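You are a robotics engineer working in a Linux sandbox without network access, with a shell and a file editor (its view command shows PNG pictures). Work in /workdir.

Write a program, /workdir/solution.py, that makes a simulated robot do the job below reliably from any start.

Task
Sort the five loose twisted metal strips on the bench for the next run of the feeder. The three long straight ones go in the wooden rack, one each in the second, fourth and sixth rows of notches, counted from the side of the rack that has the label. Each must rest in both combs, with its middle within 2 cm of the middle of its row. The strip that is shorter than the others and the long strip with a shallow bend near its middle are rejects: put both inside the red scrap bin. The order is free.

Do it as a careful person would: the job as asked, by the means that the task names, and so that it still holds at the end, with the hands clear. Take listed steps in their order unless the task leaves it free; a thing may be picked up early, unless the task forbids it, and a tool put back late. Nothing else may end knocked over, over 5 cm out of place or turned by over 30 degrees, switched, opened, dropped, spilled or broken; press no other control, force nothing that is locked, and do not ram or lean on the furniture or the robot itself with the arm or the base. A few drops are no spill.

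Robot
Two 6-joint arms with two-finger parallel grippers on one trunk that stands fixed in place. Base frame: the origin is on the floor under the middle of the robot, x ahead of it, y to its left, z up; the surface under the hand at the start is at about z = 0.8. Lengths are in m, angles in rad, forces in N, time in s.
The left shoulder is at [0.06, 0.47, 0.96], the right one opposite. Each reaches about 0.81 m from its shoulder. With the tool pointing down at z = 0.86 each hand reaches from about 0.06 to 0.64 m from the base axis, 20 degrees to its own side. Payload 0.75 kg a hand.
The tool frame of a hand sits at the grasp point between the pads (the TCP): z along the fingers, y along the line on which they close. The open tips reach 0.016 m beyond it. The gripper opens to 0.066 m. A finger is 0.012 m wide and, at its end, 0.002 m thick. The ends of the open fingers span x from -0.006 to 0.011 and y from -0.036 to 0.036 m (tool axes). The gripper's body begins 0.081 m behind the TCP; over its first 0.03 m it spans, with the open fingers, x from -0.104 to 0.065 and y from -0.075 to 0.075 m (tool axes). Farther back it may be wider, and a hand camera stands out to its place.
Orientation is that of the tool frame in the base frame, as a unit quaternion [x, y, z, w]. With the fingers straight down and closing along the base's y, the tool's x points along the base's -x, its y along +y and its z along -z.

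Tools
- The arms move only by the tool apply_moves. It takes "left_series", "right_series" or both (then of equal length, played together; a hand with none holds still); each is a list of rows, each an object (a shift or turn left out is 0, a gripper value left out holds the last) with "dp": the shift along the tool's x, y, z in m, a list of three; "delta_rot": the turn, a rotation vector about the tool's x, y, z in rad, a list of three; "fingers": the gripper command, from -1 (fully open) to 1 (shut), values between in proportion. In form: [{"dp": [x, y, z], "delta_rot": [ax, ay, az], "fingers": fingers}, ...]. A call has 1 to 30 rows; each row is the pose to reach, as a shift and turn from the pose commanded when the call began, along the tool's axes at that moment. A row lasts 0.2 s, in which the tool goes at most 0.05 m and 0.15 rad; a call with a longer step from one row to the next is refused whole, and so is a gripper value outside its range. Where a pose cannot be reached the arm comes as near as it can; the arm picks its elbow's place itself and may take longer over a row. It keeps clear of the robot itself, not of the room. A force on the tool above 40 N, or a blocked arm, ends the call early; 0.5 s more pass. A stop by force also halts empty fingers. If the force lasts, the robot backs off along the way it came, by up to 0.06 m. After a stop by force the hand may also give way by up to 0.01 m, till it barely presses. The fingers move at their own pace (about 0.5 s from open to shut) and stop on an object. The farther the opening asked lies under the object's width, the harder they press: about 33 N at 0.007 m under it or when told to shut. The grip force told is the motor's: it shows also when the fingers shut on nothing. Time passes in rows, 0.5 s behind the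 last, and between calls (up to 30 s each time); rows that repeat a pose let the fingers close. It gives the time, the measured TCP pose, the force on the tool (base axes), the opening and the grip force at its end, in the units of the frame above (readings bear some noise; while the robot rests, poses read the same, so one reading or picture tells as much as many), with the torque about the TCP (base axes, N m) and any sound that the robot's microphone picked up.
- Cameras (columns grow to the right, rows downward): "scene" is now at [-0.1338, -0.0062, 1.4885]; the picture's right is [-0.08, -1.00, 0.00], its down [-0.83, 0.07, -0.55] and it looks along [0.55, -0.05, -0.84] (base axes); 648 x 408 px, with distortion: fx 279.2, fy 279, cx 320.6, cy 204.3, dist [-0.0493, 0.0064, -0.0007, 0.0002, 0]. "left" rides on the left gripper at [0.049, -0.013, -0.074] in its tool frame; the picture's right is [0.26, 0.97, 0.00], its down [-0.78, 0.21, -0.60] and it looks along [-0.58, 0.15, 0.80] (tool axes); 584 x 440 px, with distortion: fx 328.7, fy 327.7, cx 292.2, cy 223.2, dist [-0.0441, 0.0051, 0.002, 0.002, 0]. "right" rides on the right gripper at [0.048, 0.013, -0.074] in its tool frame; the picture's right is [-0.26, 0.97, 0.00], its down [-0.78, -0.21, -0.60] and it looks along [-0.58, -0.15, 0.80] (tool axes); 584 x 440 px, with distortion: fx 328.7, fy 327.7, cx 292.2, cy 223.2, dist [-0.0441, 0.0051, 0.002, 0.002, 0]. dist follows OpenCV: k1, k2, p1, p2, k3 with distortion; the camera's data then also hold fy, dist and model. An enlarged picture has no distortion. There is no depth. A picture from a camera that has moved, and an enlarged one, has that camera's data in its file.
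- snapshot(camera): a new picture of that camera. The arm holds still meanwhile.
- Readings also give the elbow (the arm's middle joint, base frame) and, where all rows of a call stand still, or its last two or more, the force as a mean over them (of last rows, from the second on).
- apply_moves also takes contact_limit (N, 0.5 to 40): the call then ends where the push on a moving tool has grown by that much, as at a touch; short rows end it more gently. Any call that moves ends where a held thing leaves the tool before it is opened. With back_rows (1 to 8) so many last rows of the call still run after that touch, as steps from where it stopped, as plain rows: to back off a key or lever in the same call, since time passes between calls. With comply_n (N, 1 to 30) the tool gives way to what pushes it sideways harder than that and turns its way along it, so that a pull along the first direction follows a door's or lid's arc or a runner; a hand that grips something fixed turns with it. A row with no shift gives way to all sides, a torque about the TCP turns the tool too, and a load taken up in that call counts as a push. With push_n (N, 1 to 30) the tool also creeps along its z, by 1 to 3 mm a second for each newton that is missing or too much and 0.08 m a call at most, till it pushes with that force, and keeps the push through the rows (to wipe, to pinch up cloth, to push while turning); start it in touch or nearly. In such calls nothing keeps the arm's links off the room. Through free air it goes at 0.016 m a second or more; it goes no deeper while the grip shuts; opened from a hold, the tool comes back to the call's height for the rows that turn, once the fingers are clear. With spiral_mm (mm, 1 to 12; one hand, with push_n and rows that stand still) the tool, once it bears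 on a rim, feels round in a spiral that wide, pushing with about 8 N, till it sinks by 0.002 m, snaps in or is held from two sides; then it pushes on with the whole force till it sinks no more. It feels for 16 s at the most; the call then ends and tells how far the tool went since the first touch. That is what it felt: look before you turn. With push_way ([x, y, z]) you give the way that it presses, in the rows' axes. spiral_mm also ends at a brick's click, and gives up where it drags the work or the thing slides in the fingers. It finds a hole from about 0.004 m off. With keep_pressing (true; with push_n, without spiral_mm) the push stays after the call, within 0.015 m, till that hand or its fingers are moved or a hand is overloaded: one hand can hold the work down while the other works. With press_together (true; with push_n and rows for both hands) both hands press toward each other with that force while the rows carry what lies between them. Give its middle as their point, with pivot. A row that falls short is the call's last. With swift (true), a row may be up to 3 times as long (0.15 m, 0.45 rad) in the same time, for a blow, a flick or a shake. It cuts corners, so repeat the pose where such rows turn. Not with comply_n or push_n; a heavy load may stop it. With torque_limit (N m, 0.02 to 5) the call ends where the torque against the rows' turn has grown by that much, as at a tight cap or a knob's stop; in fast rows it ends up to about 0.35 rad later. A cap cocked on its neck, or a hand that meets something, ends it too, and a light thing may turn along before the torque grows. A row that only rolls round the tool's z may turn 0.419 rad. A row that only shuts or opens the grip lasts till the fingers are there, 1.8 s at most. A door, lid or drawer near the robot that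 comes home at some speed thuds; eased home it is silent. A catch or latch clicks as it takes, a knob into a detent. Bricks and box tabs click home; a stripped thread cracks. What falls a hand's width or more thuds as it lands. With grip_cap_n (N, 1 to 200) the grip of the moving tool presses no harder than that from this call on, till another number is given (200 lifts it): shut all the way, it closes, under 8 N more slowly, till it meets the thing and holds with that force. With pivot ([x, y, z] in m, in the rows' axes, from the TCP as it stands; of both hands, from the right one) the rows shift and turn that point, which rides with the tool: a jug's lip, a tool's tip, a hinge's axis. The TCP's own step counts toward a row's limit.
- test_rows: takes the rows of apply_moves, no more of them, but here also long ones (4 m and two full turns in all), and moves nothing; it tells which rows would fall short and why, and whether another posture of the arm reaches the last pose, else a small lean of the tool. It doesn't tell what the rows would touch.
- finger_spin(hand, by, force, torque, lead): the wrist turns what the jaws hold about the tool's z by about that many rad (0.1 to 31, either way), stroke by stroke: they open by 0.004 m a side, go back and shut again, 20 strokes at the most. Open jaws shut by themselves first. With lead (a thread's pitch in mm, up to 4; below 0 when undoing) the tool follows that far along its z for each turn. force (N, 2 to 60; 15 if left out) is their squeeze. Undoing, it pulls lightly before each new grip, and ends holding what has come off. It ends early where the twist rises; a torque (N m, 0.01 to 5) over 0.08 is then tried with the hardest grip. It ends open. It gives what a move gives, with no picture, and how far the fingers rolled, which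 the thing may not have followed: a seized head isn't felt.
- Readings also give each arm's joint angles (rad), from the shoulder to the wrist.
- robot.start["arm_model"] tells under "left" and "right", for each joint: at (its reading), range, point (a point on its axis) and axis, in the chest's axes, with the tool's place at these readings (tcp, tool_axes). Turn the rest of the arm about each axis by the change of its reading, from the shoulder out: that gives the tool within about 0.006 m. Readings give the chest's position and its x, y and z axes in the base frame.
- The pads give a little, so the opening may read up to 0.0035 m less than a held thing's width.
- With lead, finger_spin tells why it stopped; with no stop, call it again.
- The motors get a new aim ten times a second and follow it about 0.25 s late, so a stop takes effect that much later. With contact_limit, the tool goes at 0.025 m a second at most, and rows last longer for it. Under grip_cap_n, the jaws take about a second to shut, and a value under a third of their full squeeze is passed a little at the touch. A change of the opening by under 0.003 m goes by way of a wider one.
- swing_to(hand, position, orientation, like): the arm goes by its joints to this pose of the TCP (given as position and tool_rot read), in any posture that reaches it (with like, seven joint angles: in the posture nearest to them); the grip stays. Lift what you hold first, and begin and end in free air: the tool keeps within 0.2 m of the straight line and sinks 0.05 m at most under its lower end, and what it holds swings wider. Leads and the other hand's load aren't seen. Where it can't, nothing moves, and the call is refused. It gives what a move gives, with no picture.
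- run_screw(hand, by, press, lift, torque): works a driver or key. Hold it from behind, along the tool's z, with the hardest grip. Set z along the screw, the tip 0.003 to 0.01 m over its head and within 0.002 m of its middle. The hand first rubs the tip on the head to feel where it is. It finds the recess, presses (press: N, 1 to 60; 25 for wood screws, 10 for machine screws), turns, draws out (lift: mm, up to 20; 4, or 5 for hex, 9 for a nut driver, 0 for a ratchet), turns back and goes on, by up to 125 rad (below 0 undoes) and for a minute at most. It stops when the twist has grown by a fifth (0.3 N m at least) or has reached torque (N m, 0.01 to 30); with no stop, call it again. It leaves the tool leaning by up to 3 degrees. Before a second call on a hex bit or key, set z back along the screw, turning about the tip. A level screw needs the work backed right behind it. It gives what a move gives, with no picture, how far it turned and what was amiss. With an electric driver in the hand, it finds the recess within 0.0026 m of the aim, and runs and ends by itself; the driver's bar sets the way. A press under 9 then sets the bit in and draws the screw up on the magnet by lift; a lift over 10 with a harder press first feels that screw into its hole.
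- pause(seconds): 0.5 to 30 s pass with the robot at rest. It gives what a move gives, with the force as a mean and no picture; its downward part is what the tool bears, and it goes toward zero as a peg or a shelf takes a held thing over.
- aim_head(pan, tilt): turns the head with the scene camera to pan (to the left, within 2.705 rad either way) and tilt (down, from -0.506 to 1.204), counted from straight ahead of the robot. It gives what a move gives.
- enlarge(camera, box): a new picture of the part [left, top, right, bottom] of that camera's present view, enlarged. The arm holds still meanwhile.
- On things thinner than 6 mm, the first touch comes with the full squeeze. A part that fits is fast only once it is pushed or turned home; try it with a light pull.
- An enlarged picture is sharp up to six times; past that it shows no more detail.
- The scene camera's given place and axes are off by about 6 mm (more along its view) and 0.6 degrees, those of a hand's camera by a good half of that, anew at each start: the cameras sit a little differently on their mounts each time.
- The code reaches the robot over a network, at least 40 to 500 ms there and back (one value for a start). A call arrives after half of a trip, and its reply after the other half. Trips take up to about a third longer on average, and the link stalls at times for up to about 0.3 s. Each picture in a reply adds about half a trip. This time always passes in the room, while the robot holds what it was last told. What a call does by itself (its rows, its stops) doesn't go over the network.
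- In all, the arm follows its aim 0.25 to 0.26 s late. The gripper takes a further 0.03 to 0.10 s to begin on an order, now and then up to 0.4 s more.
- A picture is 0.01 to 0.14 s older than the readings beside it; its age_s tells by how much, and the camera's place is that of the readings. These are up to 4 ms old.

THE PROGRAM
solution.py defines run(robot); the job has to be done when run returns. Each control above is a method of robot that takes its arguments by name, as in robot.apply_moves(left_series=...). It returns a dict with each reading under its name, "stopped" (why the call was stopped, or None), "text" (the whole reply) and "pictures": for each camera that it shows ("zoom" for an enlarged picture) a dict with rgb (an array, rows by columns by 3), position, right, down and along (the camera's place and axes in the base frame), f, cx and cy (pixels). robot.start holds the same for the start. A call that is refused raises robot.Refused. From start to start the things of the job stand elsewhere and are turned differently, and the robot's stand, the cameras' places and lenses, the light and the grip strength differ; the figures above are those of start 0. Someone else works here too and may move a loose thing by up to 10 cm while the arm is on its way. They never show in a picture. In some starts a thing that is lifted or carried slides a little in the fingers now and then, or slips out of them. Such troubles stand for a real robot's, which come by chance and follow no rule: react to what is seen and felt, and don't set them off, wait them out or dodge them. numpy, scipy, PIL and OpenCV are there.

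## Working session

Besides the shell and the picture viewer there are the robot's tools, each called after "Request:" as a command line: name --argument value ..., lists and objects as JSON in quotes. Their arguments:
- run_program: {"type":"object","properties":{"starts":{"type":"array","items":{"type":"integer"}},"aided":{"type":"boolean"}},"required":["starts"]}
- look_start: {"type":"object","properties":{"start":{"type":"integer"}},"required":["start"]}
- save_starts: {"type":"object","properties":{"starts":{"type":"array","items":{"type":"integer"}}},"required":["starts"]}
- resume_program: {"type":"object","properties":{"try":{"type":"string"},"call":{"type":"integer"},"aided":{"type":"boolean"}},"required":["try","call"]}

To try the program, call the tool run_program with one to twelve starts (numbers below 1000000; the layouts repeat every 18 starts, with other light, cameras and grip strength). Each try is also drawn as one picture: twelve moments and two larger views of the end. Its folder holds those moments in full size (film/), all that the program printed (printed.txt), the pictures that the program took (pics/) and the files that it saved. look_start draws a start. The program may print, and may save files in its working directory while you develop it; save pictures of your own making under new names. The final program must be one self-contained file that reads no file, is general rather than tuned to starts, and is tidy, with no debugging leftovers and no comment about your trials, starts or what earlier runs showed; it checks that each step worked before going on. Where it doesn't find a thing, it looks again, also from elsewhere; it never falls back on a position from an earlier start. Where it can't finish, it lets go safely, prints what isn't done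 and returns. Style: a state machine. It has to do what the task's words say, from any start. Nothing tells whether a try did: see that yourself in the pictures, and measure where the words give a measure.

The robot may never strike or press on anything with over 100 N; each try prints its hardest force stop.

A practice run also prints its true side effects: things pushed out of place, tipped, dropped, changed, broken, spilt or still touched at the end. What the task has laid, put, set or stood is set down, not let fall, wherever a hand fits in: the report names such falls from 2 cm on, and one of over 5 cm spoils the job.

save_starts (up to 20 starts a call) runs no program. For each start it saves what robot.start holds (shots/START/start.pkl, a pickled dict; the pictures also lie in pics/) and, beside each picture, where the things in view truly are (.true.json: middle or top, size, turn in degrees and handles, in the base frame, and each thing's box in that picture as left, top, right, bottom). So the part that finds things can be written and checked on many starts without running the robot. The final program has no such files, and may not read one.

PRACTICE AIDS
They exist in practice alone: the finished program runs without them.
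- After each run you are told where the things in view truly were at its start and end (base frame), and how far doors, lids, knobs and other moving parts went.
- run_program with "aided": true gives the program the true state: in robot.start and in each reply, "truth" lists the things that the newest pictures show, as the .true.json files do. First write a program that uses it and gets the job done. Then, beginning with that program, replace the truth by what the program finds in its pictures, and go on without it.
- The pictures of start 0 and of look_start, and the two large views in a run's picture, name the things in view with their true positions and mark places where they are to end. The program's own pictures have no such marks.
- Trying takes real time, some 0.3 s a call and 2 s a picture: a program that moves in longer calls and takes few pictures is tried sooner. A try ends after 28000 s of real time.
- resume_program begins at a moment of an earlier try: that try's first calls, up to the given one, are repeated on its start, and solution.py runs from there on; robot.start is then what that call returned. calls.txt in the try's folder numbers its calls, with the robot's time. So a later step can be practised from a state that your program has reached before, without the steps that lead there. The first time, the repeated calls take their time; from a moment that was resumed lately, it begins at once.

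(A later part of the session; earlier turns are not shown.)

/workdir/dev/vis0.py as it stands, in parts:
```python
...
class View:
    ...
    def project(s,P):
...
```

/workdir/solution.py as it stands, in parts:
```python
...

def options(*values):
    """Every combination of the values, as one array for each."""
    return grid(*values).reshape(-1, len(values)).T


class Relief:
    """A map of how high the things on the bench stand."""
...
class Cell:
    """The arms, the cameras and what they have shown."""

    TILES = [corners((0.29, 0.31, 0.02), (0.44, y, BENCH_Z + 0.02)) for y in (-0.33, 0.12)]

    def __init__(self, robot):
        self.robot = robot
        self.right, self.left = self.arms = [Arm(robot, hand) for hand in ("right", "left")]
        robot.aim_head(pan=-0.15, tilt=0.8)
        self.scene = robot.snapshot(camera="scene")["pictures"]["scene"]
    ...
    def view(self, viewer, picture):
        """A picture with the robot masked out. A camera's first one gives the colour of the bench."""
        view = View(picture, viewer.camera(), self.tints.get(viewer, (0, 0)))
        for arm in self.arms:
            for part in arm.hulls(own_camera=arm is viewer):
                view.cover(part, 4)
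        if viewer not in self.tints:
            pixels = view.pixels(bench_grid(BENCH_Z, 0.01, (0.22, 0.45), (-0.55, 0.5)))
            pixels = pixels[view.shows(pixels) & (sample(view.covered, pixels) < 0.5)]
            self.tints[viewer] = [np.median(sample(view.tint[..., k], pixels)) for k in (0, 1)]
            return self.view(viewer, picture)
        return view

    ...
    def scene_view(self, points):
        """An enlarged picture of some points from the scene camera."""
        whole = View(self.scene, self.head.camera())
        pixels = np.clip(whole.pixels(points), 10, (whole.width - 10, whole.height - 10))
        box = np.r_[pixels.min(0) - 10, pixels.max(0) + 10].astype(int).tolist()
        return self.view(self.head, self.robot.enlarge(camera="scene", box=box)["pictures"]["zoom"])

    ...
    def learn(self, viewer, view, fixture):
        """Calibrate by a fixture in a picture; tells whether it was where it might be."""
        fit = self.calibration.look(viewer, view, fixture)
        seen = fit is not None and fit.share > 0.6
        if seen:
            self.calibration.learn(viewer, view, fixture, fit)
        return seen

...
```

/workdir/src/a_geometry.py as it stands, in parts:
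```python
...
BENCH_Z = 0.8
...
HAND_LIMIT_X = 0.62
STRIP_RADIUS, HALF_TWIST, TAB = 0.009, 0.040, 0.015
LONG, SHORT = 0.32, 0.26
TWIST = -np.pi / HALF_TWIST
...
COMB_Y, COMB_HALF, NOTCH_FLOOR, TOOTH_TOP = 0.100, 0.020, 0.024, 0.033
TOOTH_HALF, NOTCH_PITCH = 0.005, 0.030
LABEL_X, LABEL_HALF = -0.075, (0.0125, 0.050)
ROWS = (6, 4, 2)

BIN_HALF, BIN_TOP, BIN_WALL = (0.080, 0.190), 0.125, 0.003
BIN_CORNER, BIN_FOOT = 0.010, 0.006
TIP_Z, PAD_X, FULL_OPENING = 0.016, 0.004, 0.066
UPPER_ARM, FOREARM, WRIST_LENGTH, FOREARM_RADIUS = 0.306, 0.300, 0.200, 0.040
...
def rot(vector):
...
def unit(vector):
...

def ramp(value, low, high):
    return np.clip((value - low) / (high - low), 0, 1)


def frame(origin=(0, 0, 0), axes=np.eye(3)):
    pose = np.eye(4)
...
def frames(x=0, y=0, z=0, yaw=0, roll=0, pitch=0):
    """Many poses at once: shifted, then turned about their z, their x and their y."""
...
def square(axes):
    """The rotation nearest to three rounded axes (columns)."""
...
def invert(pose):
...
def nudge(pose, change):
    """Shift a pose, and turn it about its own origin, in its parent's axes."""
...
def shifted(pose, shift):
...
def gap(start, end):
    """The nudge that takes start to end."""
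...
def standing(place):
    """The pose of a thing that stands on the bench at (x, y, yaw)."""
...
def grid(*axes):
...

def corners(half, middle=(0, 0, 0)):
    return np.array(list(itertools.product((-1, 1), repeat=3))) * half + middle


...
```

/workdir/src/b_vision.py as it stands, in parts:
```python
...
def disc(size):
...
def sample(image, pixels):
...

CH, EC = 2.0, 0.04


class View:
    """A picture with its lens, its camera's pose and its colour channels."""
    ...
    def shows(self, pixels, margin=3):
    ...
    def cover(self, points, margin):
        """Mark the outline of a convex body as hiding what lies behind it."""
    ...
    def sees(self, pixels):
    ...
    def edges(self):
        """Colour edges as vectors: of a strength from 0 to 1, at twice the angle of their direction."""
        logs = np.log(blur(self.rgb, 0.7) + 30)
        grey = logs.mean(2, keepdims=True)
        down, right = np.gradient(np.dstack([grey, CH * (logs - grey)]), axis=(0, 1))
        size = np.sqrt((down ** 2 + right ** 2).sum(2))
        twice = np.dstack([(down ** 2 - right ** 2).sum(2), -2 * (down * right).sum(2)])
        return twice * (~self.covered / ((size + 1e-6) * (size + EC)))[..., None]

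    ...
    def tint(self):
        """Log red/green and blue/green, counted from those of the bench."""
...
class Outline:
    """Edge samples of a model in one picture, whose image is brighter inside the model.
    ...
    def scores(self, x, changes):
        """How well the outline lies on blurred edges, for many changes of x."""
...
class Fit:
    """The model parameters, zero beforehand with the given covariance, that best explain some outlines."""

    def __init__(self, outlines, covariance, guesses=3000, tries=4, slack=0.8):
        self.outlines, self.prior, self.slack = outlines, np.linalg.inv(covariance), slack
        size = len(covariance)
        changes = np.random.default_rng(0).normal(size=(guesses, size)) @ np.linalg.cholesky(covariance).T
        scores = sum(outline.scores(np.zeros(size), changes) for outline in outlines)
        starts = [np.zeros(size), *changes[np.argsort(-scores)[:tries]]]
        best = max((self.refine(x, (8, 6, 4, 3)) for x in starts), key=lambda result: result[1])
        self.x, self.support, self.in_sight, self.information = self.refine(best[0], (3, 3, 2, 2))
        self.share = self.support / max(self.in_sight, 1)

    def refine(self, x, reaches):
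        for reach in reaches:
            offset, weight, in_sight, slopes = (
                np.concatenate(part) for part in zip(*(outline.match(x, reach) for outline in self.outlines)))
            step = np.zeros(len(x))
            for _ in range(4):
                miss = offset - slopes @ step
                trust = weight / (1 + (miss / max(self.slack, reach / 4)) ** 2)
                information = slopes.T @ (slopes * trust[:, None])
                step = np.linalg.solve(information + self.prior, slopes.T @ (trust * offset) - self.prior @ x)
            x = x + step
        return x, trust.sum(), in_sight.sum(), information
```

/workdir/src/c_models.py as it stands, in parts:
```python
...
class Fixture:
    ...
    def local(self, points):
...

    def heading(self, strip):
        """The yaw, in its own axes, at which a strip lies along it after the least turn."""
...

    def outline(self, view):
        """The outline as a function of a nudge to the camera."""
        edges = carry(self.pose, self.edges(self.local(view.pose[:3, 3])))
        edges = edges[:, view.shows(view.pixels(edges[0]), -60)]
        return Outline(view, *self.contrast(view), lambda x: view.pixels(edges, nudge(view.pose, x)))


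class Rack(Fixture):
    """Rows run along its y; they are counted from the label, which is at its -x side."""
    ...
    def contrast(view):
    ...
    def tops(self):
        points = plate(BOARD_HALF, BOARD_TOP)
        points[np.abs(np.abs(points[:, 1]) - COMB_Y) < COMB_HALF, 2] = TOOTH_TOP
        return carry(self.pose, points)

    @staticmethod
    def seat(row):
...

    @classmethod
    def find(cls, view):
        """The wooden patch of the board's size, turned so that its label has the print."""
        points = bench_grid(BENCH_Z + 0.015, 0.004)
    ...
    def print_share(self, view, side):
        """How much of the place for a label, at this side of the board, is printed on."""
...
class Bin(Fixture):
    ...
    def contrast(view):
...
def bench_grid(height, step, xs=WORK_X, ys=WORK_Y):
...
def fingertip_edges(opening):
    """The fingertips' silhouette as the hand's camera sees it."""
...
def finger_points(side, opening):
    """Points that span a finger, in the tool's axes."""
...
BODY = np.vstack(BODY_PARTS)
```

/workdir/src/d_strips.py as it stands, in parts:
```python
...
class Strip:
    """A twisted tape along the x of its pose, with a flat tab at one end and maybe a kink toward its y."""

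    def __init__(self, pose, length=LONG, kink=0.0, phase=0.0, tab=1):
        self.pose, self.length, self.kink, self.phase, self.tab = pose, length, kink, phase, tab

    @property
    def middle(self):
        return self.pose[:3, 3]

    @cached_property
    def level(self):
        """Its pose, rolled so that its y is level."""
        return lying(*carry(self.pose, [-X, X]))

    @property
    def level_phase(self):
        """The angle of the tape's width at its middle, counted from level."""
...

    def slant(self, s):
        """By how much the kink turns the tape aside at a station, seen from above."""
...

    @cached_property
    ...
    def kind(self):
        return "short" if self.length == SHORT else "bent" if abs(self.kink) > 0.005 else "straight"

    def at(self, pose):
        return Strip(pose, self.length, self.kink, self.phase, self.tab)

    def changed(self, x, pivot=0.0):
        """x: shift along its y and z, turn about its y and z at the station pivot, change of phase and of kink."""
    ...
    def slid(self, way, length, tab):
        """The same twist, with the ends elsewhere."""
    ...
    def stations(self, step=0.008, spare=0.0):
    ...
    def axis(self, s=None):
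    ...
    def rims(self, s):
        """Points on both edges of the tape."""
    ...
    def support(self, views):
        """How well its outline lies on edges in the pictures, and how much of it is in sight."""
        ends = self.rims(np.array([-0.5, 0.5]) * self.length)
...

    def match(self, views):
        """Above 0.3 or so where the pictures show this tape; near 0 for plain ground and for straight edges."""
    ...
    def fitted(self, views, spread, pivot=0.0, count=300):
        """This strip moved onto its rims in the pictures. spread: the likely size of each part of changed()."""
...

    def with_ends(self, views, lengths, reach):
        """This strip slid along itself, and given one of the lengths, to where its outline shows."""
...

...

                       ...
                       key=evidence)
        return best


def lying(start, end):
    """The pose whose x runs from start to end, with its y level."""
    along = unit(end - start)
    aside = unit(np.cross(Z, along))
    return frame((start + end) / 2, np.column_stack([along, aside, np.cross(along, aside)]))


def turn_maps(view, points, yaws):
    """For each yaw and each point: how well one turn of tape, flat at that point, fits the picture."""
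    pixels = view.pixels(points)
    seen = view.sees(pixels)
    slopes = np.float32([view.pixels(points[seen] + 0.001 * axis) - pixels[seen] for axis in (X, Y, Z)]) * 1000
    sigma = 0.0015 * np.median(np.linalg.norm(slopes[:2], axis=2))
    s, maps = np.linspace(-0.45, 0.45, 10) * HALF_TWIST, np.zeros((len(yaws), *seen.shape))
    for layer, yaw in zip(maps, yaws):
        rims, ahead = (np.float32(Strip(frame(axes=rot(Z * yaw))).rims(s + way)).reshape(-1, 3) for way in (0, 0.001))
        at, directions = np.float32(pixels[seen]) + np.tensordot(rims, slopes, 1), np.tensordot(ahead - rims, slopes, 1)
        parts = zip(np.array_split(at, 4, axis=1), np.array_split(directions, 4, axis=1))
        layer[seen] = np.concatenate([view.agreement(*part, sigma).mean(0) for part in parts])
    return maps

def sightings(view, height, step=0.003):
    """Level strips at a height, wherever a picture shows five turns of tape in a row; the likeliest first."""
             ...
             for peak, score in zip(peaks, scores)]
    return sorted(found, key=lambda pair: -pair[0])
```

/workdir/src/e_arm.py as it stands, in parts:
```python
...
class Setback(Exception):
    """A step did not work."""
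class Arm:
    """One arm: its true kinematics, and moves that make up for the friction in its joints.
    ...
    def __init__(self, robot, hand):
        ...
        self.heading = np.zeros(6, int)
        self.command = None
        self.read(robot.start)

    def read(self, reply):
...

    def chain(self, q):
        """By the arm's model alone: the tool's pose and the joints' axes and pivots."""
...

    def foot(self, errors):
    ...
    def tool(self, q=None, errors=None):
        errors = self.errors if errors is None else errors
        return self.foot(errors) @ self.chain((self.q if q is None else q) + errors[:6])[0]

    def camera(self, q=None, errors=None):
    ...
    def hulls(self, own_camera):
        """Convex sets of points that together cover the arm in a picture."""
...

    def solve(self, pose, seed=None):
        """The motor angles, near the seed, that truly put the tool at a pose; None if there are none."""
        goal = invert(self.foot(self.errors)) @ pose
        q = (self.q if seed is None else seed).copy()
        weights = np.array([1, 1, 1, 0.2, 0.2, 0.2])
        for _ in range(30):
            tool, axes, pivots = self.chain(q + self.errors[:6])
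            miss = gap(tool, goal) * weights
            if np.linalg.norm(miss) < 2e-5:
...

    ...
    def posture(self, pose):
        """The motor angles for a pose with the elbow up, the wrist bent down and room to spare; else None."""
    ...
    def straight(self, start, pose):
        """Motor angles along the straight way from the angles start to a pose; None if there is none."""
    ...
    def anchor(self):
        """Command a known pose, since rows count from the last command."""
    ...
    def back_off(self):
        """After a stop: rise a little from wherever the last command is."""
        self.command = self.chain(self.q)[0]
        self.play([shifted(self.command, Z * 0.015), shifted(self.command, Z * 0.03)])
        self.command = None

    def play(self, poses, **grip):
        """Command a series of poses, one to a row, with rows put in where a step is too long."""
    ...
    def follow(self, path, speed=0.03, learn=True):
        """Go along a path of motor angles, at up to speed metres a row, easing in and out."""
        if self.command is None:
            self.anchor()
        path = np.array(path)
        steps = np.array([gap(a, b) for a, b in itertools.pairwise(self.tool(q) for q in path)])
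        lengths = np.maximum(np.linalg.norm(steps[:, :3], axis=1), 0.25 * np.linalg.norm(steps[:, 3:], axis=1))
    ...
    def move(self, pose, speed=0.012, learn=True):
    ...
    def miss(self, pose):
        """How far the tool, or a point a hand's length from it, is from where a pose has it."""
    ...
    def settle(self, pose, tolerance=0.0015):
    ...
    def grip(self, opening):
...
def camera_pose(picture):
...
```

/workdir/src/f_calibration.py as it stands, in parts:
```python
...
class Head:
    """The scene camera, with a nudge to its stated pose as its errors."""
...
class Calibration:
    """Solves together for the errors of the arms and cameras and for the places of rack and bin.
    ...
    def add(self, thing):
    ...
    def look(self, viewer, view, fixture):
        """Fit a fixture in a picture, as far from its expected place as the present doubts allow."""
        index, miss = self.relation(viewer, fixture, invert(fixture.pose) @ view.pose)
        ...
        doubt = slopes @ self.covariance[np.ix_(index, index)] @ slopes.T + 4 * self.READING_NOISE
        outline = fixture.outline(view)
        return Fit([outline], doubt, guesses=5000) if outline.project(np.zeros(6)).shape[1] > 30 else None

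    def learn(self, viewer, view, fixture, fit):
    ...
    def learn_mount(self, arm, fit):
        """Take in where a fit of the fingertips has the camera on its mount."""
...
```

View /workdir/pics/a.png

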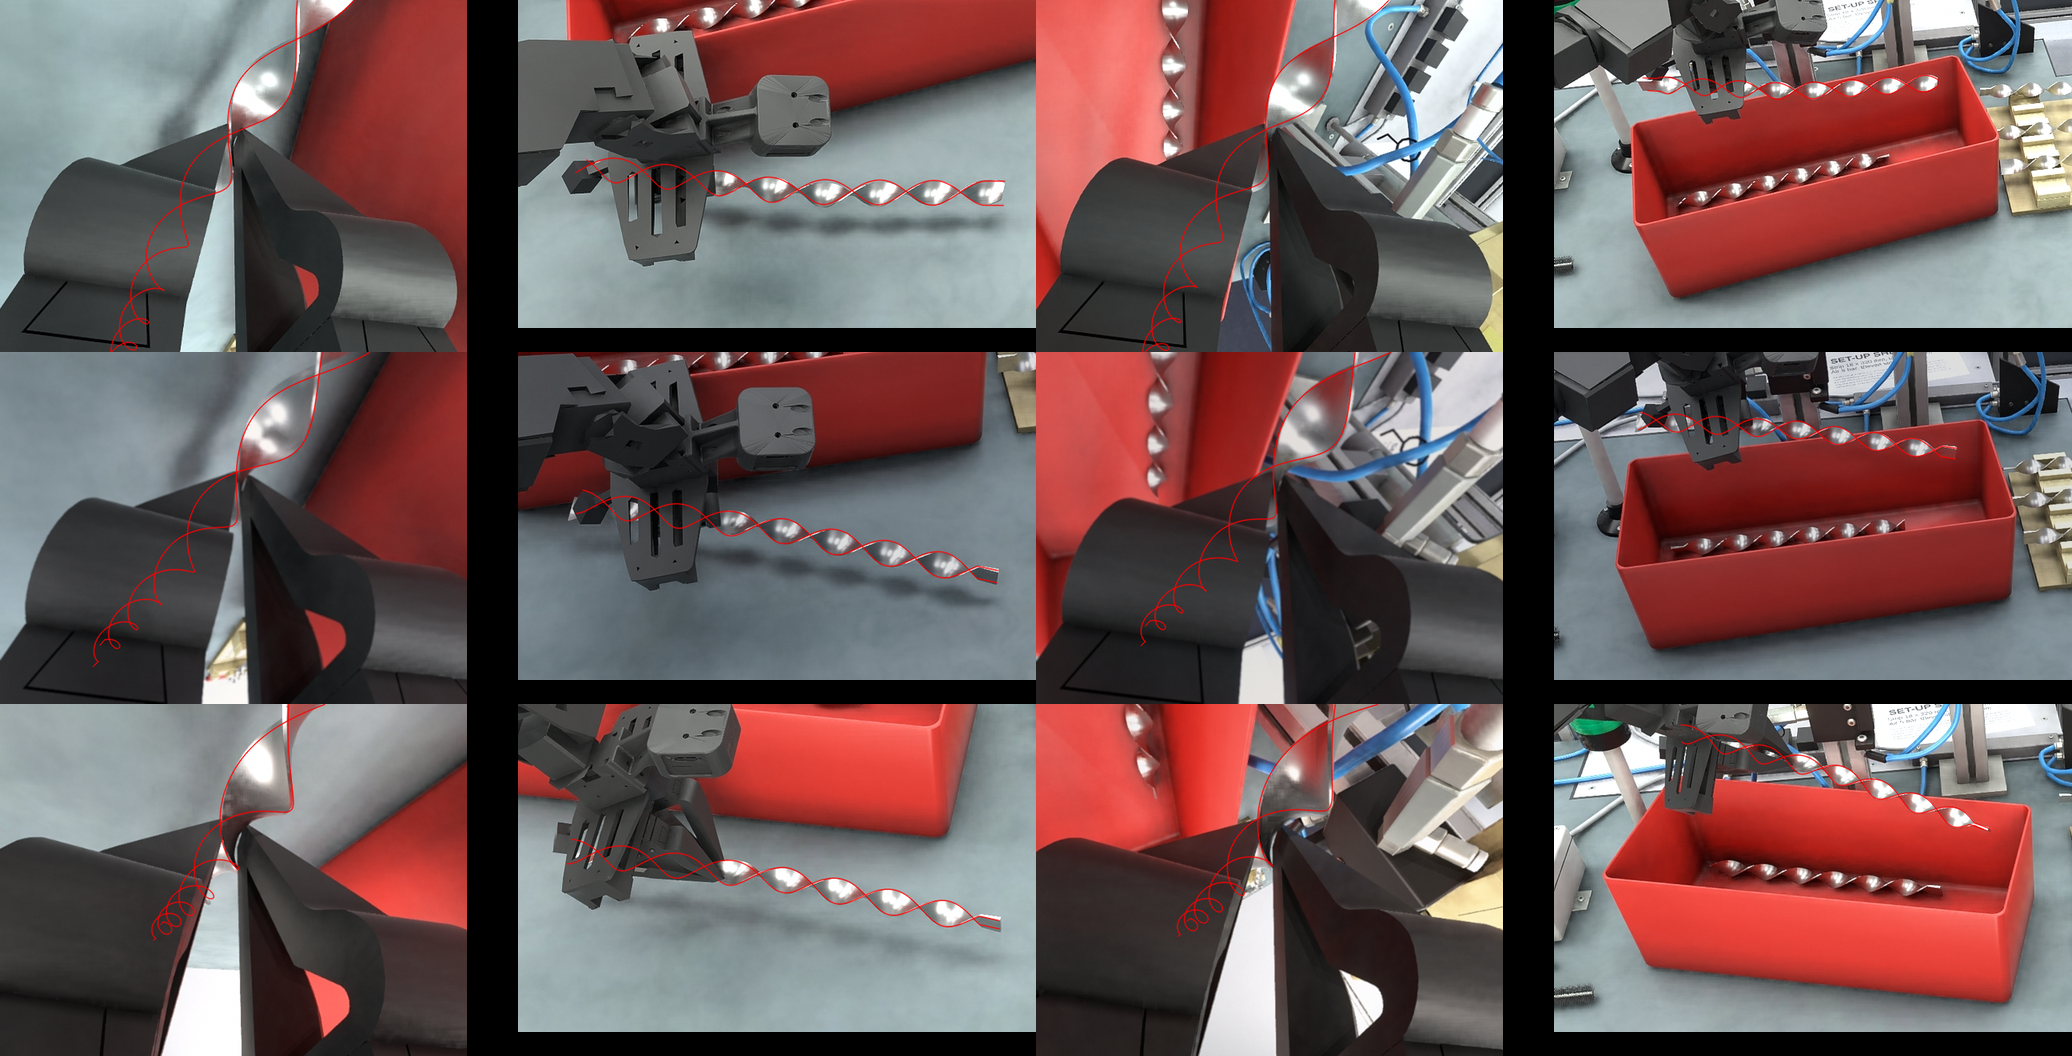

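```bash
cd /workdir && mkdir -p bak && cp -r src bak/src1 && python - <<'E'
import re
def sub(path,*pairs):
    s=open(path).read()
    for a,b in pairs:
        assert s.count(a)==1,(path,a,s.count(a))
        s=s.replace(a,b)
    open(path,'w').write(s)

sub('src/b_vision.py',('CH, EC = 2.0, 0.04\n\n\n',''),('CH * (logs','2 * (logs'),('(size + EC)','(size + 0.04)'),
('''    @cached_property
    def metal(self):
        """From 0 to 1: how near the colour is to the neutral grey of the strips."""
        warm, blue = self.tint[..., 0], self.tint[..., 1]
        return ramp(warm, 0.015, 0.095) * ramp(blue, -0.18, -0.06) * ramp(warm, 0.9, 0.45)

''',''))
sub('src/a_geometry.py',('''def ramp(value, low, high):
    return np.clip((value - low) / (high - low), 0, 1)


''',''),('''def corners(half''','''def options(*values):
    """Every combination of the values, as one array for each."""
    return grid(*values).reshape(-1, len(values)).T


def corners(half'''),
('ROWS = (6, 4, 2)\n','ROWS = (6, 4, 2)\nKINDS = {"short": 1, "bent": 1, "straight": 3}\n'))

sub('src/c_models.py',
('''    def outline(self, view):
        """The outline as a function of a nudge to the camera."""
        edges = carry(self.pose, self.edges(self.local(view.pose[:3, 3])))
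        edges = edges[:, view.shows(view.pixels(edges[0]), -60)]
        return Outline(view, *self.contrast(view), lambda x: view.pixels(edges, nudge(view.pose, x)))
''','''    def fit(self, view, camera, covariance, guesses):
        """Fit the unknowns x by its outline as seen from camera(x); None if the picture doesn't show it so."""
        edges = carry(self.pose, self.edges(self.local(view.pose[:3, 3])))
        edges = edges[:, view.shows(view.pixels(edges[0]), -60)]
        if edges.shape[1] < 30:
            return None
        fit = Fit(Outline(view, *self.contrast(view), lambda x: view.pixels(edges, camera(x))), covariance, guesses)
        return fit if fit.share > 0.52 and fit.support > 25 else None

    def sighted(self, view):
        """Where a picture shows it, be it at its place or moved; None if nowhere."""
        def fit_near(guess, spread):
            fit = guess.fit(view, lambda x: guess.pose @ invert(standing(guess.place + x)) @ view.pose,
                            np.diag(np.square(spread * np.array([1, 1, 4]))), 2000)
            return (fit.support, guess.place + fit.x) if fit else (0, None)

        results, found = [fit_near(self, 0.004)], self.find(view)
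        if found:
            found.place[2] += np.pi * round((self.place[2] - found.place[2]) / np.pi)
            results.append(fit_near(found, 0.015))
        return max(results, key=lambda result: result[0])[1]
'''),
('''        points[np.abs(np.abs(points[:, 1]) - COMB_Y) < COMB_HALF, 2] = TOOTH_TOP
''','''        comb = np.abs(np.abs(points[:, 1]) - COMB_Y) < COMB_HALF
        tooth = np.abs((points[comb, 0] / NOTCH_PITCH + 0.5) % 1 - 0.5) < TOOTH_HALF / NOTCH_PITCH
        points[comb, 2] = np.where(tooth, TOOTH_TOP, NOTCH_FLOOR)
'''),
('''    @classmethod
    def find(cls, view):
        """The wooden patch''','''    def row_of(self, strip):
        """The asked row in which a straight strip rests, centred and down in both combs; else None."""
        rests = self.local(strip.axis([-COMB_Y, COMB_Y]))
        for row in ROWS:
            across, along, up = (rests - self.seat(row)).T
            if strip.kind == "straight" and np.hypot(across, up).max() < 0.0045 and abs(along.mean()) < 0.015:
                return row
        return None

    @classmethod
    def find(cls, view):
        """The wooden patch'''),
('''    @classmethod
    def find(cls, view):
        """The place whose''','''    def holds(self, strip):
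        return self.surrounds(strip.axis(strip.stations(spare=0.01))) and strip.middle[2] < BENCH_Z + BIN_TOP / 2

    @classmethod
    def find(cls, view):
        """The place whose'''),
('''    def heading(self, strip):''','''    def surrounds(self, points):
        return np.all(np.abs(self.local(points)[..., :2]) < self.CORNERS[-1, :2])

    def heading(self, strip):'''))

sub('src/b_vision.py',
('''    """The model parameters, zero beforehand with the given covariance, that best explain some outlines."""

    def __init__(self, outlines, covariance, guesses=3000, tries=4, slack=0.8):
        self.outlines, self.prior, self.slack = outlines, np.linalg.inv(covariance), slack
''','''    """The model parameters, zero beforehand with the given covariance, that best explain an outline."""

    def __init__(self, outline, covariance, guesses):
        self.outline, self.prior = outline, np.linalg.inv(covariance)
'''),
('''        scores = sum(outline.scores(np.zeros(size), changes) for outline in outlines)
        starts = [np.zeros(size), *changes[np.argsort(-scores)[:tries]]]
''','''        starts = [np.zeros(size), *changes[np.argsort(-outline.scores(np.zeros(size), changes))[:4]]]
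'''),
('''            offset, weight, in_sight, slopes = (
                np.concatenate(part) for part in zip(*(outline.match(x, reach) for outline in self.outlines)))
''','''            offset, weight, in_sight, slopes = self.outline.match(x, reach)
'''),('max(self.slack, reach / 4)','max(0.8, reach / 4)'))

sub('src/f_calibration.py',
('''        """Fit a fixture in a picture, as far from its expected place as the present doubts allow."""''',
 '''        """Fit a nudge to the camera by a fixture in its picture, as large as the present doubts allow; or None."""'''),
('''        outline = fixture.outline(view)
        return Fit([outline], doubt, guesses=5000) if outline.project(np.zeros(6)).shape[1] > 30 else None
''','''        return fixture.fit(view, lambda x: nudge(view.pose, x), doubt, 5000)
'''))

sub('src/e_arm.py',
('''        self.command = None
        self.read(robot.start)
''','''        self.command, self.stopped, self.shut = None, False, False
        self.read(robot.start)
'''),
('''    def chain(self, q):''','''    def sync(self, picture):
        """Take the motor angles from the stated pose of the hand's camera, which is finer and fresher."""
        q = self.solve(camera_pose(picture) @ invert(self.mount), errors=np.zeros(18))
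        self.q = self.q if q is None else q

    @property
    def holds(self):
        return self.shut and 0.0018 < self.opening < 0.021

    def chain(self, q):'''),
('''    def solve(self, pose, seed=None):''','''    def solve(self, pose, seed=None, errors=None):'''),
('''        goal = invert(self.foot(self.errors)) @ pose
''','''        errors = self.errors if errors is None else errors
        goal = invert(self.foot(errors)) @ pose
'''),
('''            tool, axes, pivots = self.chain(q + self.errors[:6])
            miss''','''            tool, axes, pivots = self.chain(q + errors[:6])
            miss'''),
('''        self.command = self.chain(self.q)[0]
        self.play([shifted''','''        self.command, self.stopped = self.chain(self.q)[0], False
        self.play([shifted'''),
('''                self.command = None
                raise''','''                self.command, self.stopped = None, True
                raise'''),
('''            self.anchor()
        self.play([self.command] * 4''','''            self.anchor()
        self.shut = opening == 0
        self.play([self.command] * 4'''))

sub('src/d_strips.py',
('''    """A twisted tape along the x of its pose, with a flat tab at one end and maybe a kink toward its y."""
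''','''    """A twisted tape along the x of its pose, with a flat tab at one end and maybe a kink toward its y."""

    # Likely sizes of the six parts of a change (see changed).
    STILL = (0.001, 0.0005, 0.002, 0.005, 0.1, 0.001)
    SIGHTED = (0.003, 0.0003, 0.001, 0.02, 0.3, 0.008)
    NEARED = (0.003, 0.001, 0.004, 0.015, 0.2, 0.001)
    HELD = (0.002, 0.003, 0.05, 0.06, 0.3, 0.002)
    LAID = (0.004, 0.004, 0.03, 0.025, 0.5, 0.003)
    LEAST_MATCH = 0.24
'''),
('''    def at(self, pose):
        return Strip(pose, self.length, self.kink, self.phase, self.tab)
''','''    @property
    def raised(self):
        """Whether it lies on something other than the bench."""
        return self.axis()[:, 2].max() > BENCH_Z + STRIP_RADIUS + 0.004

    def carried(self, motion):
        return Strip(motion @ self.pose, self.length, self.kink, self.phase, self.tab)
'''),
('''    def with_ends(''','''    def sought(self, views, spread, tries, pivot=0.0):
        """The best of several fits, all but one begun from guesses scattered around this strip."""
        guesses = np.random.default_rng(0).normal(size=(tries, 6)) * spread * 1.5
        guesses[0] = 0
        return max((self.changed(x, pivot).fitted(views, spread, pivot) for x in guesses),
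                   key=lambda strip: strip.match(views))

    def with_ends('''),
('''        return best


''','''        return best

    def rested(self, eye, relief):
        """This strip moved along the rays from an eye to the lowest place where it lies on things, not in them."""
        heights = options(*[np.arange(0, 0.14, 0.003)] * 2) + BENCH_Z + STRIP_RADIUS
        rays = carry(self.pose, np.outer((-0.5, 0.5), X * self.length)) - eye
        ends = eye + rays[:, None] * ((heights - eye[2]) / rays[:, 2:])[..., None]
        sunk = relief.depth(np.linspace(*ends, 160)[7:-7] - Z * STRIP_RADIUS, [0])[0].max(0) > 0.002
        pose = lying(*ends[:, np.argmin(heights.sum(0) + sunk)])
        return Strip(pose, self.length, self.kink, self.level_phase, self.tab)

    def in_sight(self, views):
        """The share of its length that is in some picture and not behind the robot."""
        return np.any([view.sees(view.pixels(self.axis())) for view in views], axis=0).mean()

    def overlaps(self, other, view):
        """Whether the middle of this strip runs along another one in a picture."""
        core = view.pixels(self.axis([-0.03, 0, 0.03]))
        apart = np.linalg.norm(core[:, None] - view.pixels(other.axis(other.stations(0.002))), axis=2).min(1)
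        return np.sort(apart)[1] < 0.011 * view.focal[0] / np.linalg.norm(self.middle - view.pose[:3, 3])


'''),
('''    return sorted(found, key=lambda pair: -pair[0])
''','''    return [strip for score, strip in sorted(found, key=lambda pair: -pair[0]) if score > 0.14]
'''))
E
cat > src/g_planner.py <<'E'


# ---------------------------------------------------------------- planning

def excess(value, free, scale):
    """A cost that is nil up to free, and one at scale beyond it."""
    return np.maximum((value - free) / scale, 0) ** 2


class Relief:
    """A map of how high the things on the bench stand."""

    STEP, ORIGIN, SHAPE = 0.002, np.array([-0.1, -0.9]), np.array([550, 850])

    def __init__(self, things):
        self.maps = {0: np.full(self.SHAPE, BENCH_Z, np.float32)}
        for thing in things:
            tops = thing.tops()
            np.maximum.at(self.maps[0].ravel(), self.cells(tops), tops[:, 2])

    def cells(self, points):
        index = np.clip(((points[..., :2] - self.ORIGIN) / self.STEP).astype(np.int32), 0, self.SHAPE - 1)
        return index[..., 0] * self.SHAPE[1] + index[..., 1]

    def depth(self, points, margins):
        """For each margin: how far each point lies under the highest thing within that margin of it."""
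        cells, sizes = self.cells(points), [round(margin / self.STEP) for margin in margins]
        for size in set(sizes) - set(self.maps):
            self.maps[size] = cv2.dilate(self.maps[0], disc(2 * size + 1))
        return np.array([self.maps[size].ravel()[cells] - points[..., 2] for size in sizes])


class RowGoal:
    """A row of the rack.

    A goal has the height to come in at, the opening for letting go, and by how much the
    strip may be let go too high. Its poses() gives poses for a strip, what they cost,
    and the points, riding with the strip, that must stay clear of things.
    """

    hover, opening, give = 0.030, 0.044, 0.0005

    def __init__(self, rack, row):
        self.fixture, self.row = rack, row

    def poses(self, strip):
        along, roll = options(np.linspace(-0.009, 0.009, 7), np.arange(-0.8, 0.81, 0.1))
        seat = Rack.seat(self.row)
        poses = self.fixture.pose @ frames(seat[0], along, seat[2], self.fixture.heading(strip), roll)
        return poses, excess(abs(along), 0, 0.005) + excess(abs(roll), 0, 0.8), strip.axis([-0.15, 0.15])


class BinGoal:
    """Anywhere along the bin, as near its floor as the hand can get."""

    hover, opening, give = BIN_TOP + 0.015, 0.026, 0.008

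    def __init__(self, scrap_bin):
        self.fixture = scrap_bin

    def poses(self, strip):
        spare = BIN_HALF[1] - strip.length / 2 - 0.020
        aside, along, roll = options(np.arange(-0.06, 0.061, 0.004), (-spare, 0, spare), np.arange(-0.7, 0.71, 0.1))
        poses = self.fixture.pose @ frames(aside, along, BIN_WALL + STRIP_RADIUS + 0.003,
                                           self.fixture.heading(strip), roll)
        return poses, excess(abs(roll), 0, 0.8), strip.axis(strip.stations(spare=0.005))


class BenchGoal:
    """An open spot on the bench, from which the strip is easy to take up again."""

    hover, opening, give, fixture = 0.040, 0.026, 0.002, None

    @staticmethod
    def poses(strip):
        x, y, roll = options(np.arange(0.25, 0.46, 0.02), np.arange(-0.36, 0.17, 0.04), np.arange(-0.6, 0.61, 0.2))
        poses = frames(x, y, BENCH_Z + STRIP_RADIUS + 0.002, np.copysign(np.pi / 2, strip.pose[1, 0]), roll)
        wanted = -0.30 if strip.kind == "straight" else 0.12
        costs = excess(abs(x - 0.33), 0, 0.06) + excess(abs(y - wanted), 0, 0.06) + excess(abs(roll), 0, 0.8)
        room = [side * aside * strip.level[:3, 1] + Z * up
                for side in (-1, 1) for aside, up in ((0.01, 0.005), (0.05, 0.06))]
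        return poses, costs, (strip.axis(strip.stations(0.016))[:, None] + room).reshape(-1, 3)


class Planner:
    """Finds grasps, ways, views and poses for letting go, for one arm among some things."""

    OPENING, PINCH, PINCH_HEIGHT, MOST_COST = 0.026, 0.014, 0.003, 150
    MARGINS, MARGIN_COSTS = np.array([0.016, 0.012, 0.008, 0.006, 0.004]), np.array([0, 1, 4, 9, 25])

    def __init__(self, arm, things):
        self.arm, self.relief = arm, Relief(things)

    def limb(self, tools):
        """The wrists and elbows that go with tool poses, with the elbow up."""
        wrists = tools[:, :3, 3] - WRIST_LENGTH * tools[:, :3, 2]
        line = wrists - self.arm.shoulder
        span = np.linalg.norm(line, axis=1, keepdims=True)
        along = (span ** 2 + UPPER_ARM ** 2 - FOREARM ** 2) / (2 * span)
        up = unit(np.cross(np.cross(line, Z), line)) * np.sqrt(np.maximum(UPPER_ARM ** 2 - along ** 2, 0))
        return wrists, self.arm.shoulder + unit(line) * along + up

    def strain(self, tools):
        """The cost of poses that stretch the arm, or bring its wrist near a limit or straight."""
        wrists, elbows = self.limb(tools)
        span = np.linalg.norm(wrists - self.arm.shoulder, axis=1)
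        forearm, fingers = unit(wrists - elbows), tools[:, :3, 2]
        hinge = unit(np.cross(forearm, fingers))
        bend, twist, roll = np.arccos(np.clip([(forearm * fingers).sum(1),
                                               (hinge * unit(np.cross(Z, wrists - self.arm.shoulder))).sum(1),
                                               (hinge * tools[:, :3, 1]).sum(1)], -1, 1))
        return (excess(span, 0.50, 0.04) + excess(span, 0.565, 0.003) + excess(span, 0.17, -0.005)
                + excess(bend, 0.55, -0.05) + excess(bend, 1.85, 0.03) + excess(twist, 0.9, 0.08)
                + excess(roll, 2.4, 0.06) + excess(roll, 0, 4))

    def lifts(self, tools, opening, margins, load=None):
        """For each margin: how far each pose must rise to keep it. Fingers and load may rest on things."""
        margins = np.array(margins)
        wrists, elbows = self.limb(tools)
        forearm = wrists[:, None] + np.linspace(0, 0.6, 10)[:, None] * (elbows - wrists)[:, None]
        fingers = np.vstack([finger_points(side, opening) for side in (-1, 1)])
        needs = [self.relief.depth(carry(tools, BODY), margins).max(2) + margins[:, None],
                 self.relief.depth(forearm - Z * FOREARM_RADIUS, margins + FOREARM_RADIUS).max(2) + margins[:, None],
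                 self.relief.depth(carry(tools, fingers), margins - 0.003).max(2)]
        if load is not None:
            needs.append(self.relief.depth(carry(tools, load) - Z * STRIP_RADIUS, margins + 0.006).max(2))
        return np.maximum(np.max(needs, axis=0), 0)

    def eased(self, tools, opening, give, load=None):
        """The poses, raised where more room is worth it, and what room and rise cost."""
        lifts = self.lifts(tools, opening, self.MARGINS, load)
        costs = self.MARGIN_COSTS[:, None] + excess(lifts, 0, give) + excess(lifts, 0.036, 0.0005)
        best = costs.argmin(0), np.arange(len(tools))
        return frames(z=lifts[best]) @ tools, costs[best]

    def grasps(self, strip, bias):
        """Tool poses that pinch the tape where it lies flat against the pads, cheapest first, with their costs.

        Pads that reach only part of the way down the tape meet it askew, so the hand is turned to suit.
        bias(tools) is a further cost.
        """
        rolls = np.arange(-0.6, 0.61, 0.075)
        flip, turn, pitch, roll = options((0, np.pi), range(-3, 5), np.arange(-0.75, 0.76, 0.25), rolls)
        flat = (np.pi / 2 + roll - strip.level_phase) / TWIST
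        station = flat % HALF_TWIST + (turn - 1) * HALF_TWIST
        places = strip.axis(station)
        under = -self.relief.depth(places, [0])[0]
        corner = 0.005 * np.abs(np.sin(pitch)) + (self.PINCH / 2 + 0.002) * np.abs(np.sin(roll))
        overlap = np.clip((under - 0.002 - corner) / np.cos(pitch) / np.cos(roll), -0.005, 0.010)
        askew = TWIST * np.maximum(STRIP_RADIUS - 0.001 - overlap, 0) / 2
        tools = (strip.level @ frames(yaw=strip.slant(station), roll=roll + np.pi)
                 @ frames(yaw=flip + askew, pitch=pitch) @ frames(-PAD_X, 0, overlap - TIP_Z))
        tools[:, :3, 3] += places - strip.middle
        tools, costs = self.eased(tools, self.OPENING, 0.0005)
        costs += (self.strain(tools) + self.strain(frames(z=0.08) @ tools) / 2 + excess(abs(pitch), 0, 0.2)
                  + excess(abs(station), 0, 0.025) + excess(abs(station), strip.length / 2 - 0.04, 0.002)
                  + excess(overlap, 0.0075, -0.0012) + excess(abs(roll), 0, 0.5) + bias(tools))
        best = costs.reshape(-1, len(rolls)).argmin(1) + np.arange(0, len(costs), len(rolls))
        best = best[np.argsort(costs[best])]
        return list(zip(tools[best], costs[best]))

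    def release(self, strip, tool, goal, bound=MOST_COST):
        """The best pose for letting go of a strip that the tool holds like this, and its cost; or None."""
        poses, costs, load = goal.poses(strip)
        tools = poses @ invert(strip.level) @ tool
        costs = costs + (self.strain(tools) + self.strain(frames(z=goal.hover) @ tools)) / 2
        tools, costs = tools[costs < bound], costs[costs < bound]
        if not len(tools):
            return None
        tools, more = self.eased(tools, goal.opening, goal.give, carry(invert(tool), load))
        best = np.argmin(costs + more)
        return (tools[best], (costs + more)[best]) if (costs + more)[best] < bound else None

    def grasp(self, strip, goal, bias):
        """The best grasp for taking a strip to a goal, or None."""
        best, bound = None, self.MOST_COST
        for tool, cost in self.grasps(strip, bias):
            release = self.release(strip, tool, goal, bound - cost - 0.5)
            if release:
                best, bound = tool, cost + release[1]
        return best

    def way(self, pose, load=None):
        """Motor angles that lead up, across and down to a pose, as low as the things allow."""
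        arm, here = self.arm, self.arm.tool()
        level = min(here[2, 3], pose[2, 3])
        for _ in range(12):
            start, end = (shifted(low, Z * max(level - low[2, 3], 0)) for low in (here, pose))
            rise, top = arm.straight(arm.q, start), arm.posture(end)
            descent = None if top is None else arm.straight(top, pose)
            if not (rise and descent):
                break
            across = np.linspace(rise[-1], top, 30)
            lowered = frames(z=-0.012) @ np.array([arm.tool(q) for q in across])
            lift = self.lifts(lowered, arm.opening, [0.014], load).max()
            if not lift:
                return [*rise, *across, *descent]
            level += lift + 0.004
        raise Setback(f"the {arm.hand} arm has no clear way")

    def facing(self, target, distances, height):
        """Tool poses, well above everything, from which the hand's camera looks toward a target."""
        low, high = (1.2, -0.7, -0.7, distances[0]), (5.1, 0.7, 0.7, distances[1])
        yaw, roll, pitch, distance = np.random.default_rng(0).uniform(low, high, (1500, 4)).T
        tools = frames(yaw=yaw, roll=roll + np.pi, pitch=pitch)
        cameras = tools @ self.arm.mount
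        sight = unit(cameras[:, :3, 2] - 0.25 * cameras[:, :3, 1])
        tools[:, :3, 3] = target - distance[:, None] * sight - cameras[:, :3, 3]
        hand = carry(tools, np.vstack([BODY, Z * TIP_Z]))
        return tools[(self.strain(tools) < 3) & (hand[..., 2].min(1) > height)
                     & (hand[..., 0].max(1) < HAND_LIMIT_X) & (self.lifts(tools, FULL_OPENING, [0.07])[0] == 0)]

    def vantages(self, target, distances, height, count):
        """Well spread poses for looking at a target, in a good order for going round them."""
        postures = [q for q in map(self.arm.posture, self.facing(target, distances, height)[:50]) if q is not None]
        chosen = sorted(postures, key=lambda q: np.linalg.norm(q - self.arm.q))[:1]
        while len(chosen) < min(count, len(postures)):
            chosen.append(max(postures, key=lambda q: np.linalg.norm(q - np.array(chosen), axis=1).min()))
        tour = [self.arm.q]
        while chosen:
            tour.append(chosen.pop(np.argmin([np.linalg.norm(q - tour[-1]) for q in chosen])))
        return [self.arm.tool(q) for q in tour[1:]]

    def lookouts(self, points, count):
        """A few different poses from which the hand's camera sees the most of some points, from high up."""
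        tools = self.facing(points.mean(0), (0.2, 0.42), 0.92)
        cameras = tools @ self.arm.mount
        rays = cameras[:, None, :3, 3] - points
        right, down, along = np.moveaxis(-rays @ cameras[:, :3, :3], -1, 0)
        framed = (np.abs(right) < 0.8 * along) & (down > -0.62 * along) & (down < 0.1 * along)
        lines = points + np.multiply.outer(np.arange(0.03, 0.25, 0.008), unit(rays))
        clear = self.relief.depth(lines, [0.004])[0].max(0) < 0
        costs = (-10 * (framed & clear).mean(1) + 5 * np.linalg.norm(rays.mean(1), axis=1)
                 + 2 * np.abs(unit(rays.mean(1))[:, 0]) + self.strain(tools) / 5)
        chosen = []
        for tool in tools[np.argsort(costs)]:
            apart = all(np.linalg.norm(gap(tool, other)[:3]) > 0.06 for other in chosen)
            if len(chosen) < count and apart and self.arm.posture(tool) is not None:
                chosen.append(tool)
        return chosen
E
cat > src/h_cell.py <<'E'


# ---------------------------------------------------------------- the bench as the robot knows it

class Cell:
    """The arms, the cameras and what they have shown."""

    TILES = [corners((0.29, 0.31, 0.02), (0.44, y, BENCH_Z + 0.02)) for y in (-0.33, 0.12)]

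    def __init__(self, robot):
        self.robot = robot
        self.right, self.left = self.arms = [Arm(robot, hand) for hand in ("right", "left")]
        self.scene = self.head = self.calibration = self.rack = self.bin = None
        self.tints, self.sighted = {}, {}
        self.loose, self.racked, self.binned = [], {}, []

    @property
    def strips(self):
        return [*self.loose, *self.racked.values(), *self.binned]

    def things(self, without=()):
        return [thing for thing in (self.rack, self.bin, *self.strips) if thing and thing not in without]

    def planner(self, arm, without=()):
        return Planner(arm, self.things(without))

    def travel(self, arm, pose, speed=0.04, load=None):
        arm.follow(self.planner(arm).way(pose, load), speed)

    def park(self, arm, load=None):
        pose = frame((0.30, arm.shoulder[1], 1.15), rot(Y * np.pi))
        if arm.miss(pose) > 0.05:
            self.travel(arm, pose, load=load)

    # Pictures

    def view(self, viewer, picture):
        """A picture with the robot masked out. A camera's first one gives the colour of the bench."""
        view = View(picture, viewer.camera(), self.tints.get(viewer, (0, 0)))
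        for arm in self.arms:
            for part in arm.hulls(own_camera=arm is viewer):
                view.cover(part, 4)
        if viewer not in self.tints:
            pixels = view.pixels(bench_grid(BENCH_Z, 0.01, (0.22, 0.45), (-0.55, 0.5)))
            pixels = pixels[view.sees(pixels)]
            self.tints[viewer] = [np.median(sample(view.tint[..., k], pixels)) for k in (0, 1)]
            return self.view(viewer, picture)
        return view

    def hand_view(self, arm):
        picture = self.robot.snapshot(camera=arm.hand)["pictures"][arm.hand]
        arm.sync(picture)
        return self.view(arm, picture)

    def scene_view(self, points):
        """An enlarged picture of some points from the scene camera."""
        whole = View(self.scene, self.head.camera())
        pixels = np.clip(whole.pixels(points), 20, (whole.width - 20, whole.height - 20))
        box = np.r_[pixels.min(0) - 10, pixels.max(0) + 10].astype(int).tolist()
        return self.view(self.head, self.robot.enlarge(camera="scene", box=box)["pictures"]["zoom"])

    def tiles(self):
        """Pictures of the rack's and of the bin's side of the bench."""
        return [self.scene_view(tile) for tile in self.TILES]

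    # Rack and bin

    def begin(self, pan, tilt):
        """Aim the head and begin a new calibration, with no fixture and no strip known."""
        self.robot.aim_head(pan=pan, tilt=tilt)
        self.scene = self.robot.snapshot(camera="scene")["pictures"]["scene"]
        self.head, self.calibration = Head(self.scene), Calibration()
        for viewer in (self.head, *self.arms):
            self.calibration.add(viewer)
        self.sighted, self.loose, self.racked, self.binned = {}, [], {}, []

    def learn(self, viewer, view, fixture):
        """Calibrate by a fixture in a picture; tells whether it was where it might be."""
        fit = self.calibration.look(viewer, view, fixture)
        if fit:
            self.calibration.learn(viewer, view, fixture, fit)
        return fit is not None

    def find_fixture(self, kind, view):
        fixture = kind.find(view)
        if fixture:
            self.calibration.add(fixture)
        if not (fixture and self.learn(self.head, view, fixture)):
            raise Setback(f"the {kind.__name__.lower()} is not in sight")
        if kind is Rack and fixture.print_share(view, 1) > fixture.print_share(view, -1):
            fixture = Rack(fixture.place + [0, 0, np.pi])
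            self.calibration.add(fixture)
            self.learn(self.head, view, fixture)
        return fixture

    def calibrate(self, arm, fixture, distances, height):
        """Fit the camera's mount by the fingertips, then the arm by views of a fixture; tells whether it worked."""
        view, edges = self.hand_view(arm), fingertip_edges(arm.opening)
        view.covered[:] = False
        outline = Outline(view, -view.light / 60, view.covered, lambda x: view.pixels(edges, nudge(arm.mount, x)))
        fit = Fit(outline, np.diag(arm.ERROR_SPREAD[12:] ** 2), 3000)
        if fit.share > 0.6:
            self.calibration.learn_mount(arm, fit)
        good = 0
        for pose in self.planner(arm).vantages(fixture.pose[:3, 3], distances, height, 7):
            self.travel(arm, pose)
            good += self.learn(arm, self.hand_view(arm), fixture)
        self.park(arm)
        return good >= 4

    def track(self, fixture, view, least=0.0):
        """Follow a fixture that has gone farther than least; tells how far it went, or None if it is out of sight."""
        place = fixture.sighted(view)
        if place is None:
            return None
        change = place - self.sighted.get(fixture, fixture.place)
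        way = np.linalg.norm(change[:2]) + 0.15 * abs(change[2])
        if way > least:
            before = fixture.pose
            fixture.place = fixture.place + change * (fixture in self.sighted)
            self.sighted[fixture] = place
            if fixture is self.bin:
                self.binned = [strip.carried(fixture.pose @ invert(before)) for strip in self.binned]
        return way

    # Strips

    def forget(self, strip):
        self.loose, self.binned = ([other for other in group if other is not strip]
                                   for group in (self.loose, self.binned))
        self.racked = {row: other for row, other in self.racked.items() if other is not strip}

    def file(self, strip):
        """Count a strip that was seen from near by as racked, binned or loose."""
        if strip.kind != "straight":
            self.binned = [other for other in self.binned if other.kind != strip.kind]
        row = self.rack.row_of(strip)
        if row:
            self.racked[row] = strip
        elif strip.kind != "straight" and self.bin.holds(strip):
            self.binned.append(strip)
        else:
            self.loose.append(strip)

    def review(self, views):
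        """Forget the strips that are in plain sight but no longer where they were; tells whether there were any."""
        gone = []
        for strip in (*self.loose, *self.racked.values()):
            if strip.in_sight(views) > 0.6 and not self.bin.holds(strip):
                now, s = strip.fitted(views, Strip.STILL), strip.stations()
                slide = np.linalg.norm(now.with_ends(views, [now.length], 0.1).middle - now.middle)
                if (now.match(views) < Strip.LEAST_MATCH or slide > 0.025
                        or np.linalg.norm(now.rims(s) - strip.rims(s), axis=2).max() > 0.005):
                    gone.append(strip)
        for strip in gone:
            self.forget(strip)
        return bool(gone)

    def discover(self, view, views, height, in_bin):
        """The strips, not known before, that one of the views shows at about a height."""
        found, tried, lengths = [], [], (SHORT, LONG)
        for guess in sightings(view, height):
            if (len(tried) == 10 or self.bin.holds(guess.slid(0, 0.05, 1)) and not in_bin
                    or any(guess.overlaps(other, view) for other in self.strips + found + tried)):
                continue
            strip = max((guess.slid(way, LONG, 1).fitted(views, Strip.SIGHTED) for way in (-0.05, 0, 0.05)),
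                        key=lambda strip: strip.match(views))
            strip = strip.with_ends(views, lengths, 0.06)
            strip = strip.rested(view.pose[:3, 3], Relief(self.things() + found)).fitted(views, Strip.SIGHTED)
            if (strip.match(views) > Strip.LEAST_MATCH and strip.in_sight(views) > 0.7
                    and not any(strip.overlaps(other, view) for other in self.strips + found)):
                found.append(strip.with_ends(views, lengths, 0.04))
            else:
                tried.append(guess)
        return found
E
cat > src/i_job.py <<'E'


# ---------------------------------------------------------------- the state machine

class Job:
    """Each state is a method that returns the next state. A Setback leads to recover."""

    HEAD_AIMS = [(-0.15, 0.8), (-0.1, 0.9), (-0.25, 0.75), (0.0, 0.8), (-0.15, 0.7)]
    MOST_STEPS, MOST_SETBACKS, MOST_PICKS, MOST_SEARCHES = 300, 20, 20, 3

    def __init__(self, robot):
        self.robot, self.cell = robot, Cell(robot)
        self.aims, self.calibrated = list(self.HEAD_AIMS), False
        self.setbacks = self.picks = self.searches = self.troubles_with_load = 0
        self.unsure, self.tried_grasps = [], []
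        self.arm = self.strip = self.goal = self.ignored = self.grasp_pose = self.held = self.release_pose = None

    def run(self):
        state = self.locate
        for _ in range(self.MOST_STEPS):
            try:
                state = state()
            except (Setback, self.robot.Refused) as trouble:
                print(f"{state.__name__}: {trouble}")
                self.setbacks += 1
                state = self.recover
            if state is None or self.setbacks > self.MOST_SETBACKS:
                break
        self.finish()

    def locate(self):
        """Find rack and bin, with the head aimed differently each time."""
        cell, self.calibrated = self.cell, False
        if not self.aims:
            return None
        for arm in cell.arms:
            cell.park(arm)
        cell.begin(*self.aims.pop(0))
        cell.rack, cell.bin = (cell.find_fixture(kind, view) for kind, view in zip((Rack, Bin), cell.tiles()))
        return self.calibrate

    def calibrate(self):
        cell = self.cell
        for arm, fixture, tile, distances, height in ((cell.right, cell.rack, cell.TILES[0], (0.2, 0.36), 0.94),
                                                      (cell.left, cell.bin, cell.TILES[1], (0.3, 0.5), 1.0)):
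            worked = cell.calibrate(arm, fixture, distances, height)
            way = cell.track(fixture, cell.scene_view(tile), least=np.inf)
            if not worked or way is None or way > 0.004:
                raise Setback(f"the {arm.hand} arm's pictures do not agree with the scene camera's")
        self.calibrated = True
        return self.survey

    def survey(self):
        """With the arms out of the way, see what has moved and what is left to do."""
        cell = self.cell
        for arm in cell.arms:
            cell.park(arm)
        views = cell.tiles()
        if any(cell.track(fixture, view) is None for fixture, view in zip((cell.rack, cell.bin), views)):
            return self.locate
        cell.review(views)
        if len(cell.strips) < 5 or not cell.loose:
            for view in views:
                for strip in cell.discover(view, views, BENCH_Z + 0.015, in_bin=False):
                    self.note(strip)
        return self.choose

    def note(self, strip):
        """Take in a strip that the scene camera has found, after a closer look."""
        cell = self.cell
        views = [cell.scene_view(strip.slid(0, 0.4, 1).corners)]
        strip = strip.fitted(views, Strip.SIGHTED).with_ends(views, (SHORT, LONG), 0.04).fitted(views, Strip.STILL)
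        cell.loose.append(strip)
        if strip.raised or sum(other.kind == strip.kind for other in cell.strips) > KINDS[strip.kind]:
            self.unsure.append(strip)

    def choose(self):
        """Pick the next strip, the arm, the goal and the grasp."""
        cell = self.cell
        self.unsure = [strip for strip in self.unsure if strip in cell.loose]
        if self.unsure:
            self.strip, self.goal = self.unsure.pop(), None
            self.arm = cell.left if self.strip.middle[1] > -0.1 else cell.right
            return self.inspect
        if not cell.loose:
            return self.search if len(cell.strips) < 5 else None
        if self.picks == self.MOST_PICKS:
            return None
        for self.strip, self.arm, self.goal, self.ignored in self.routes():
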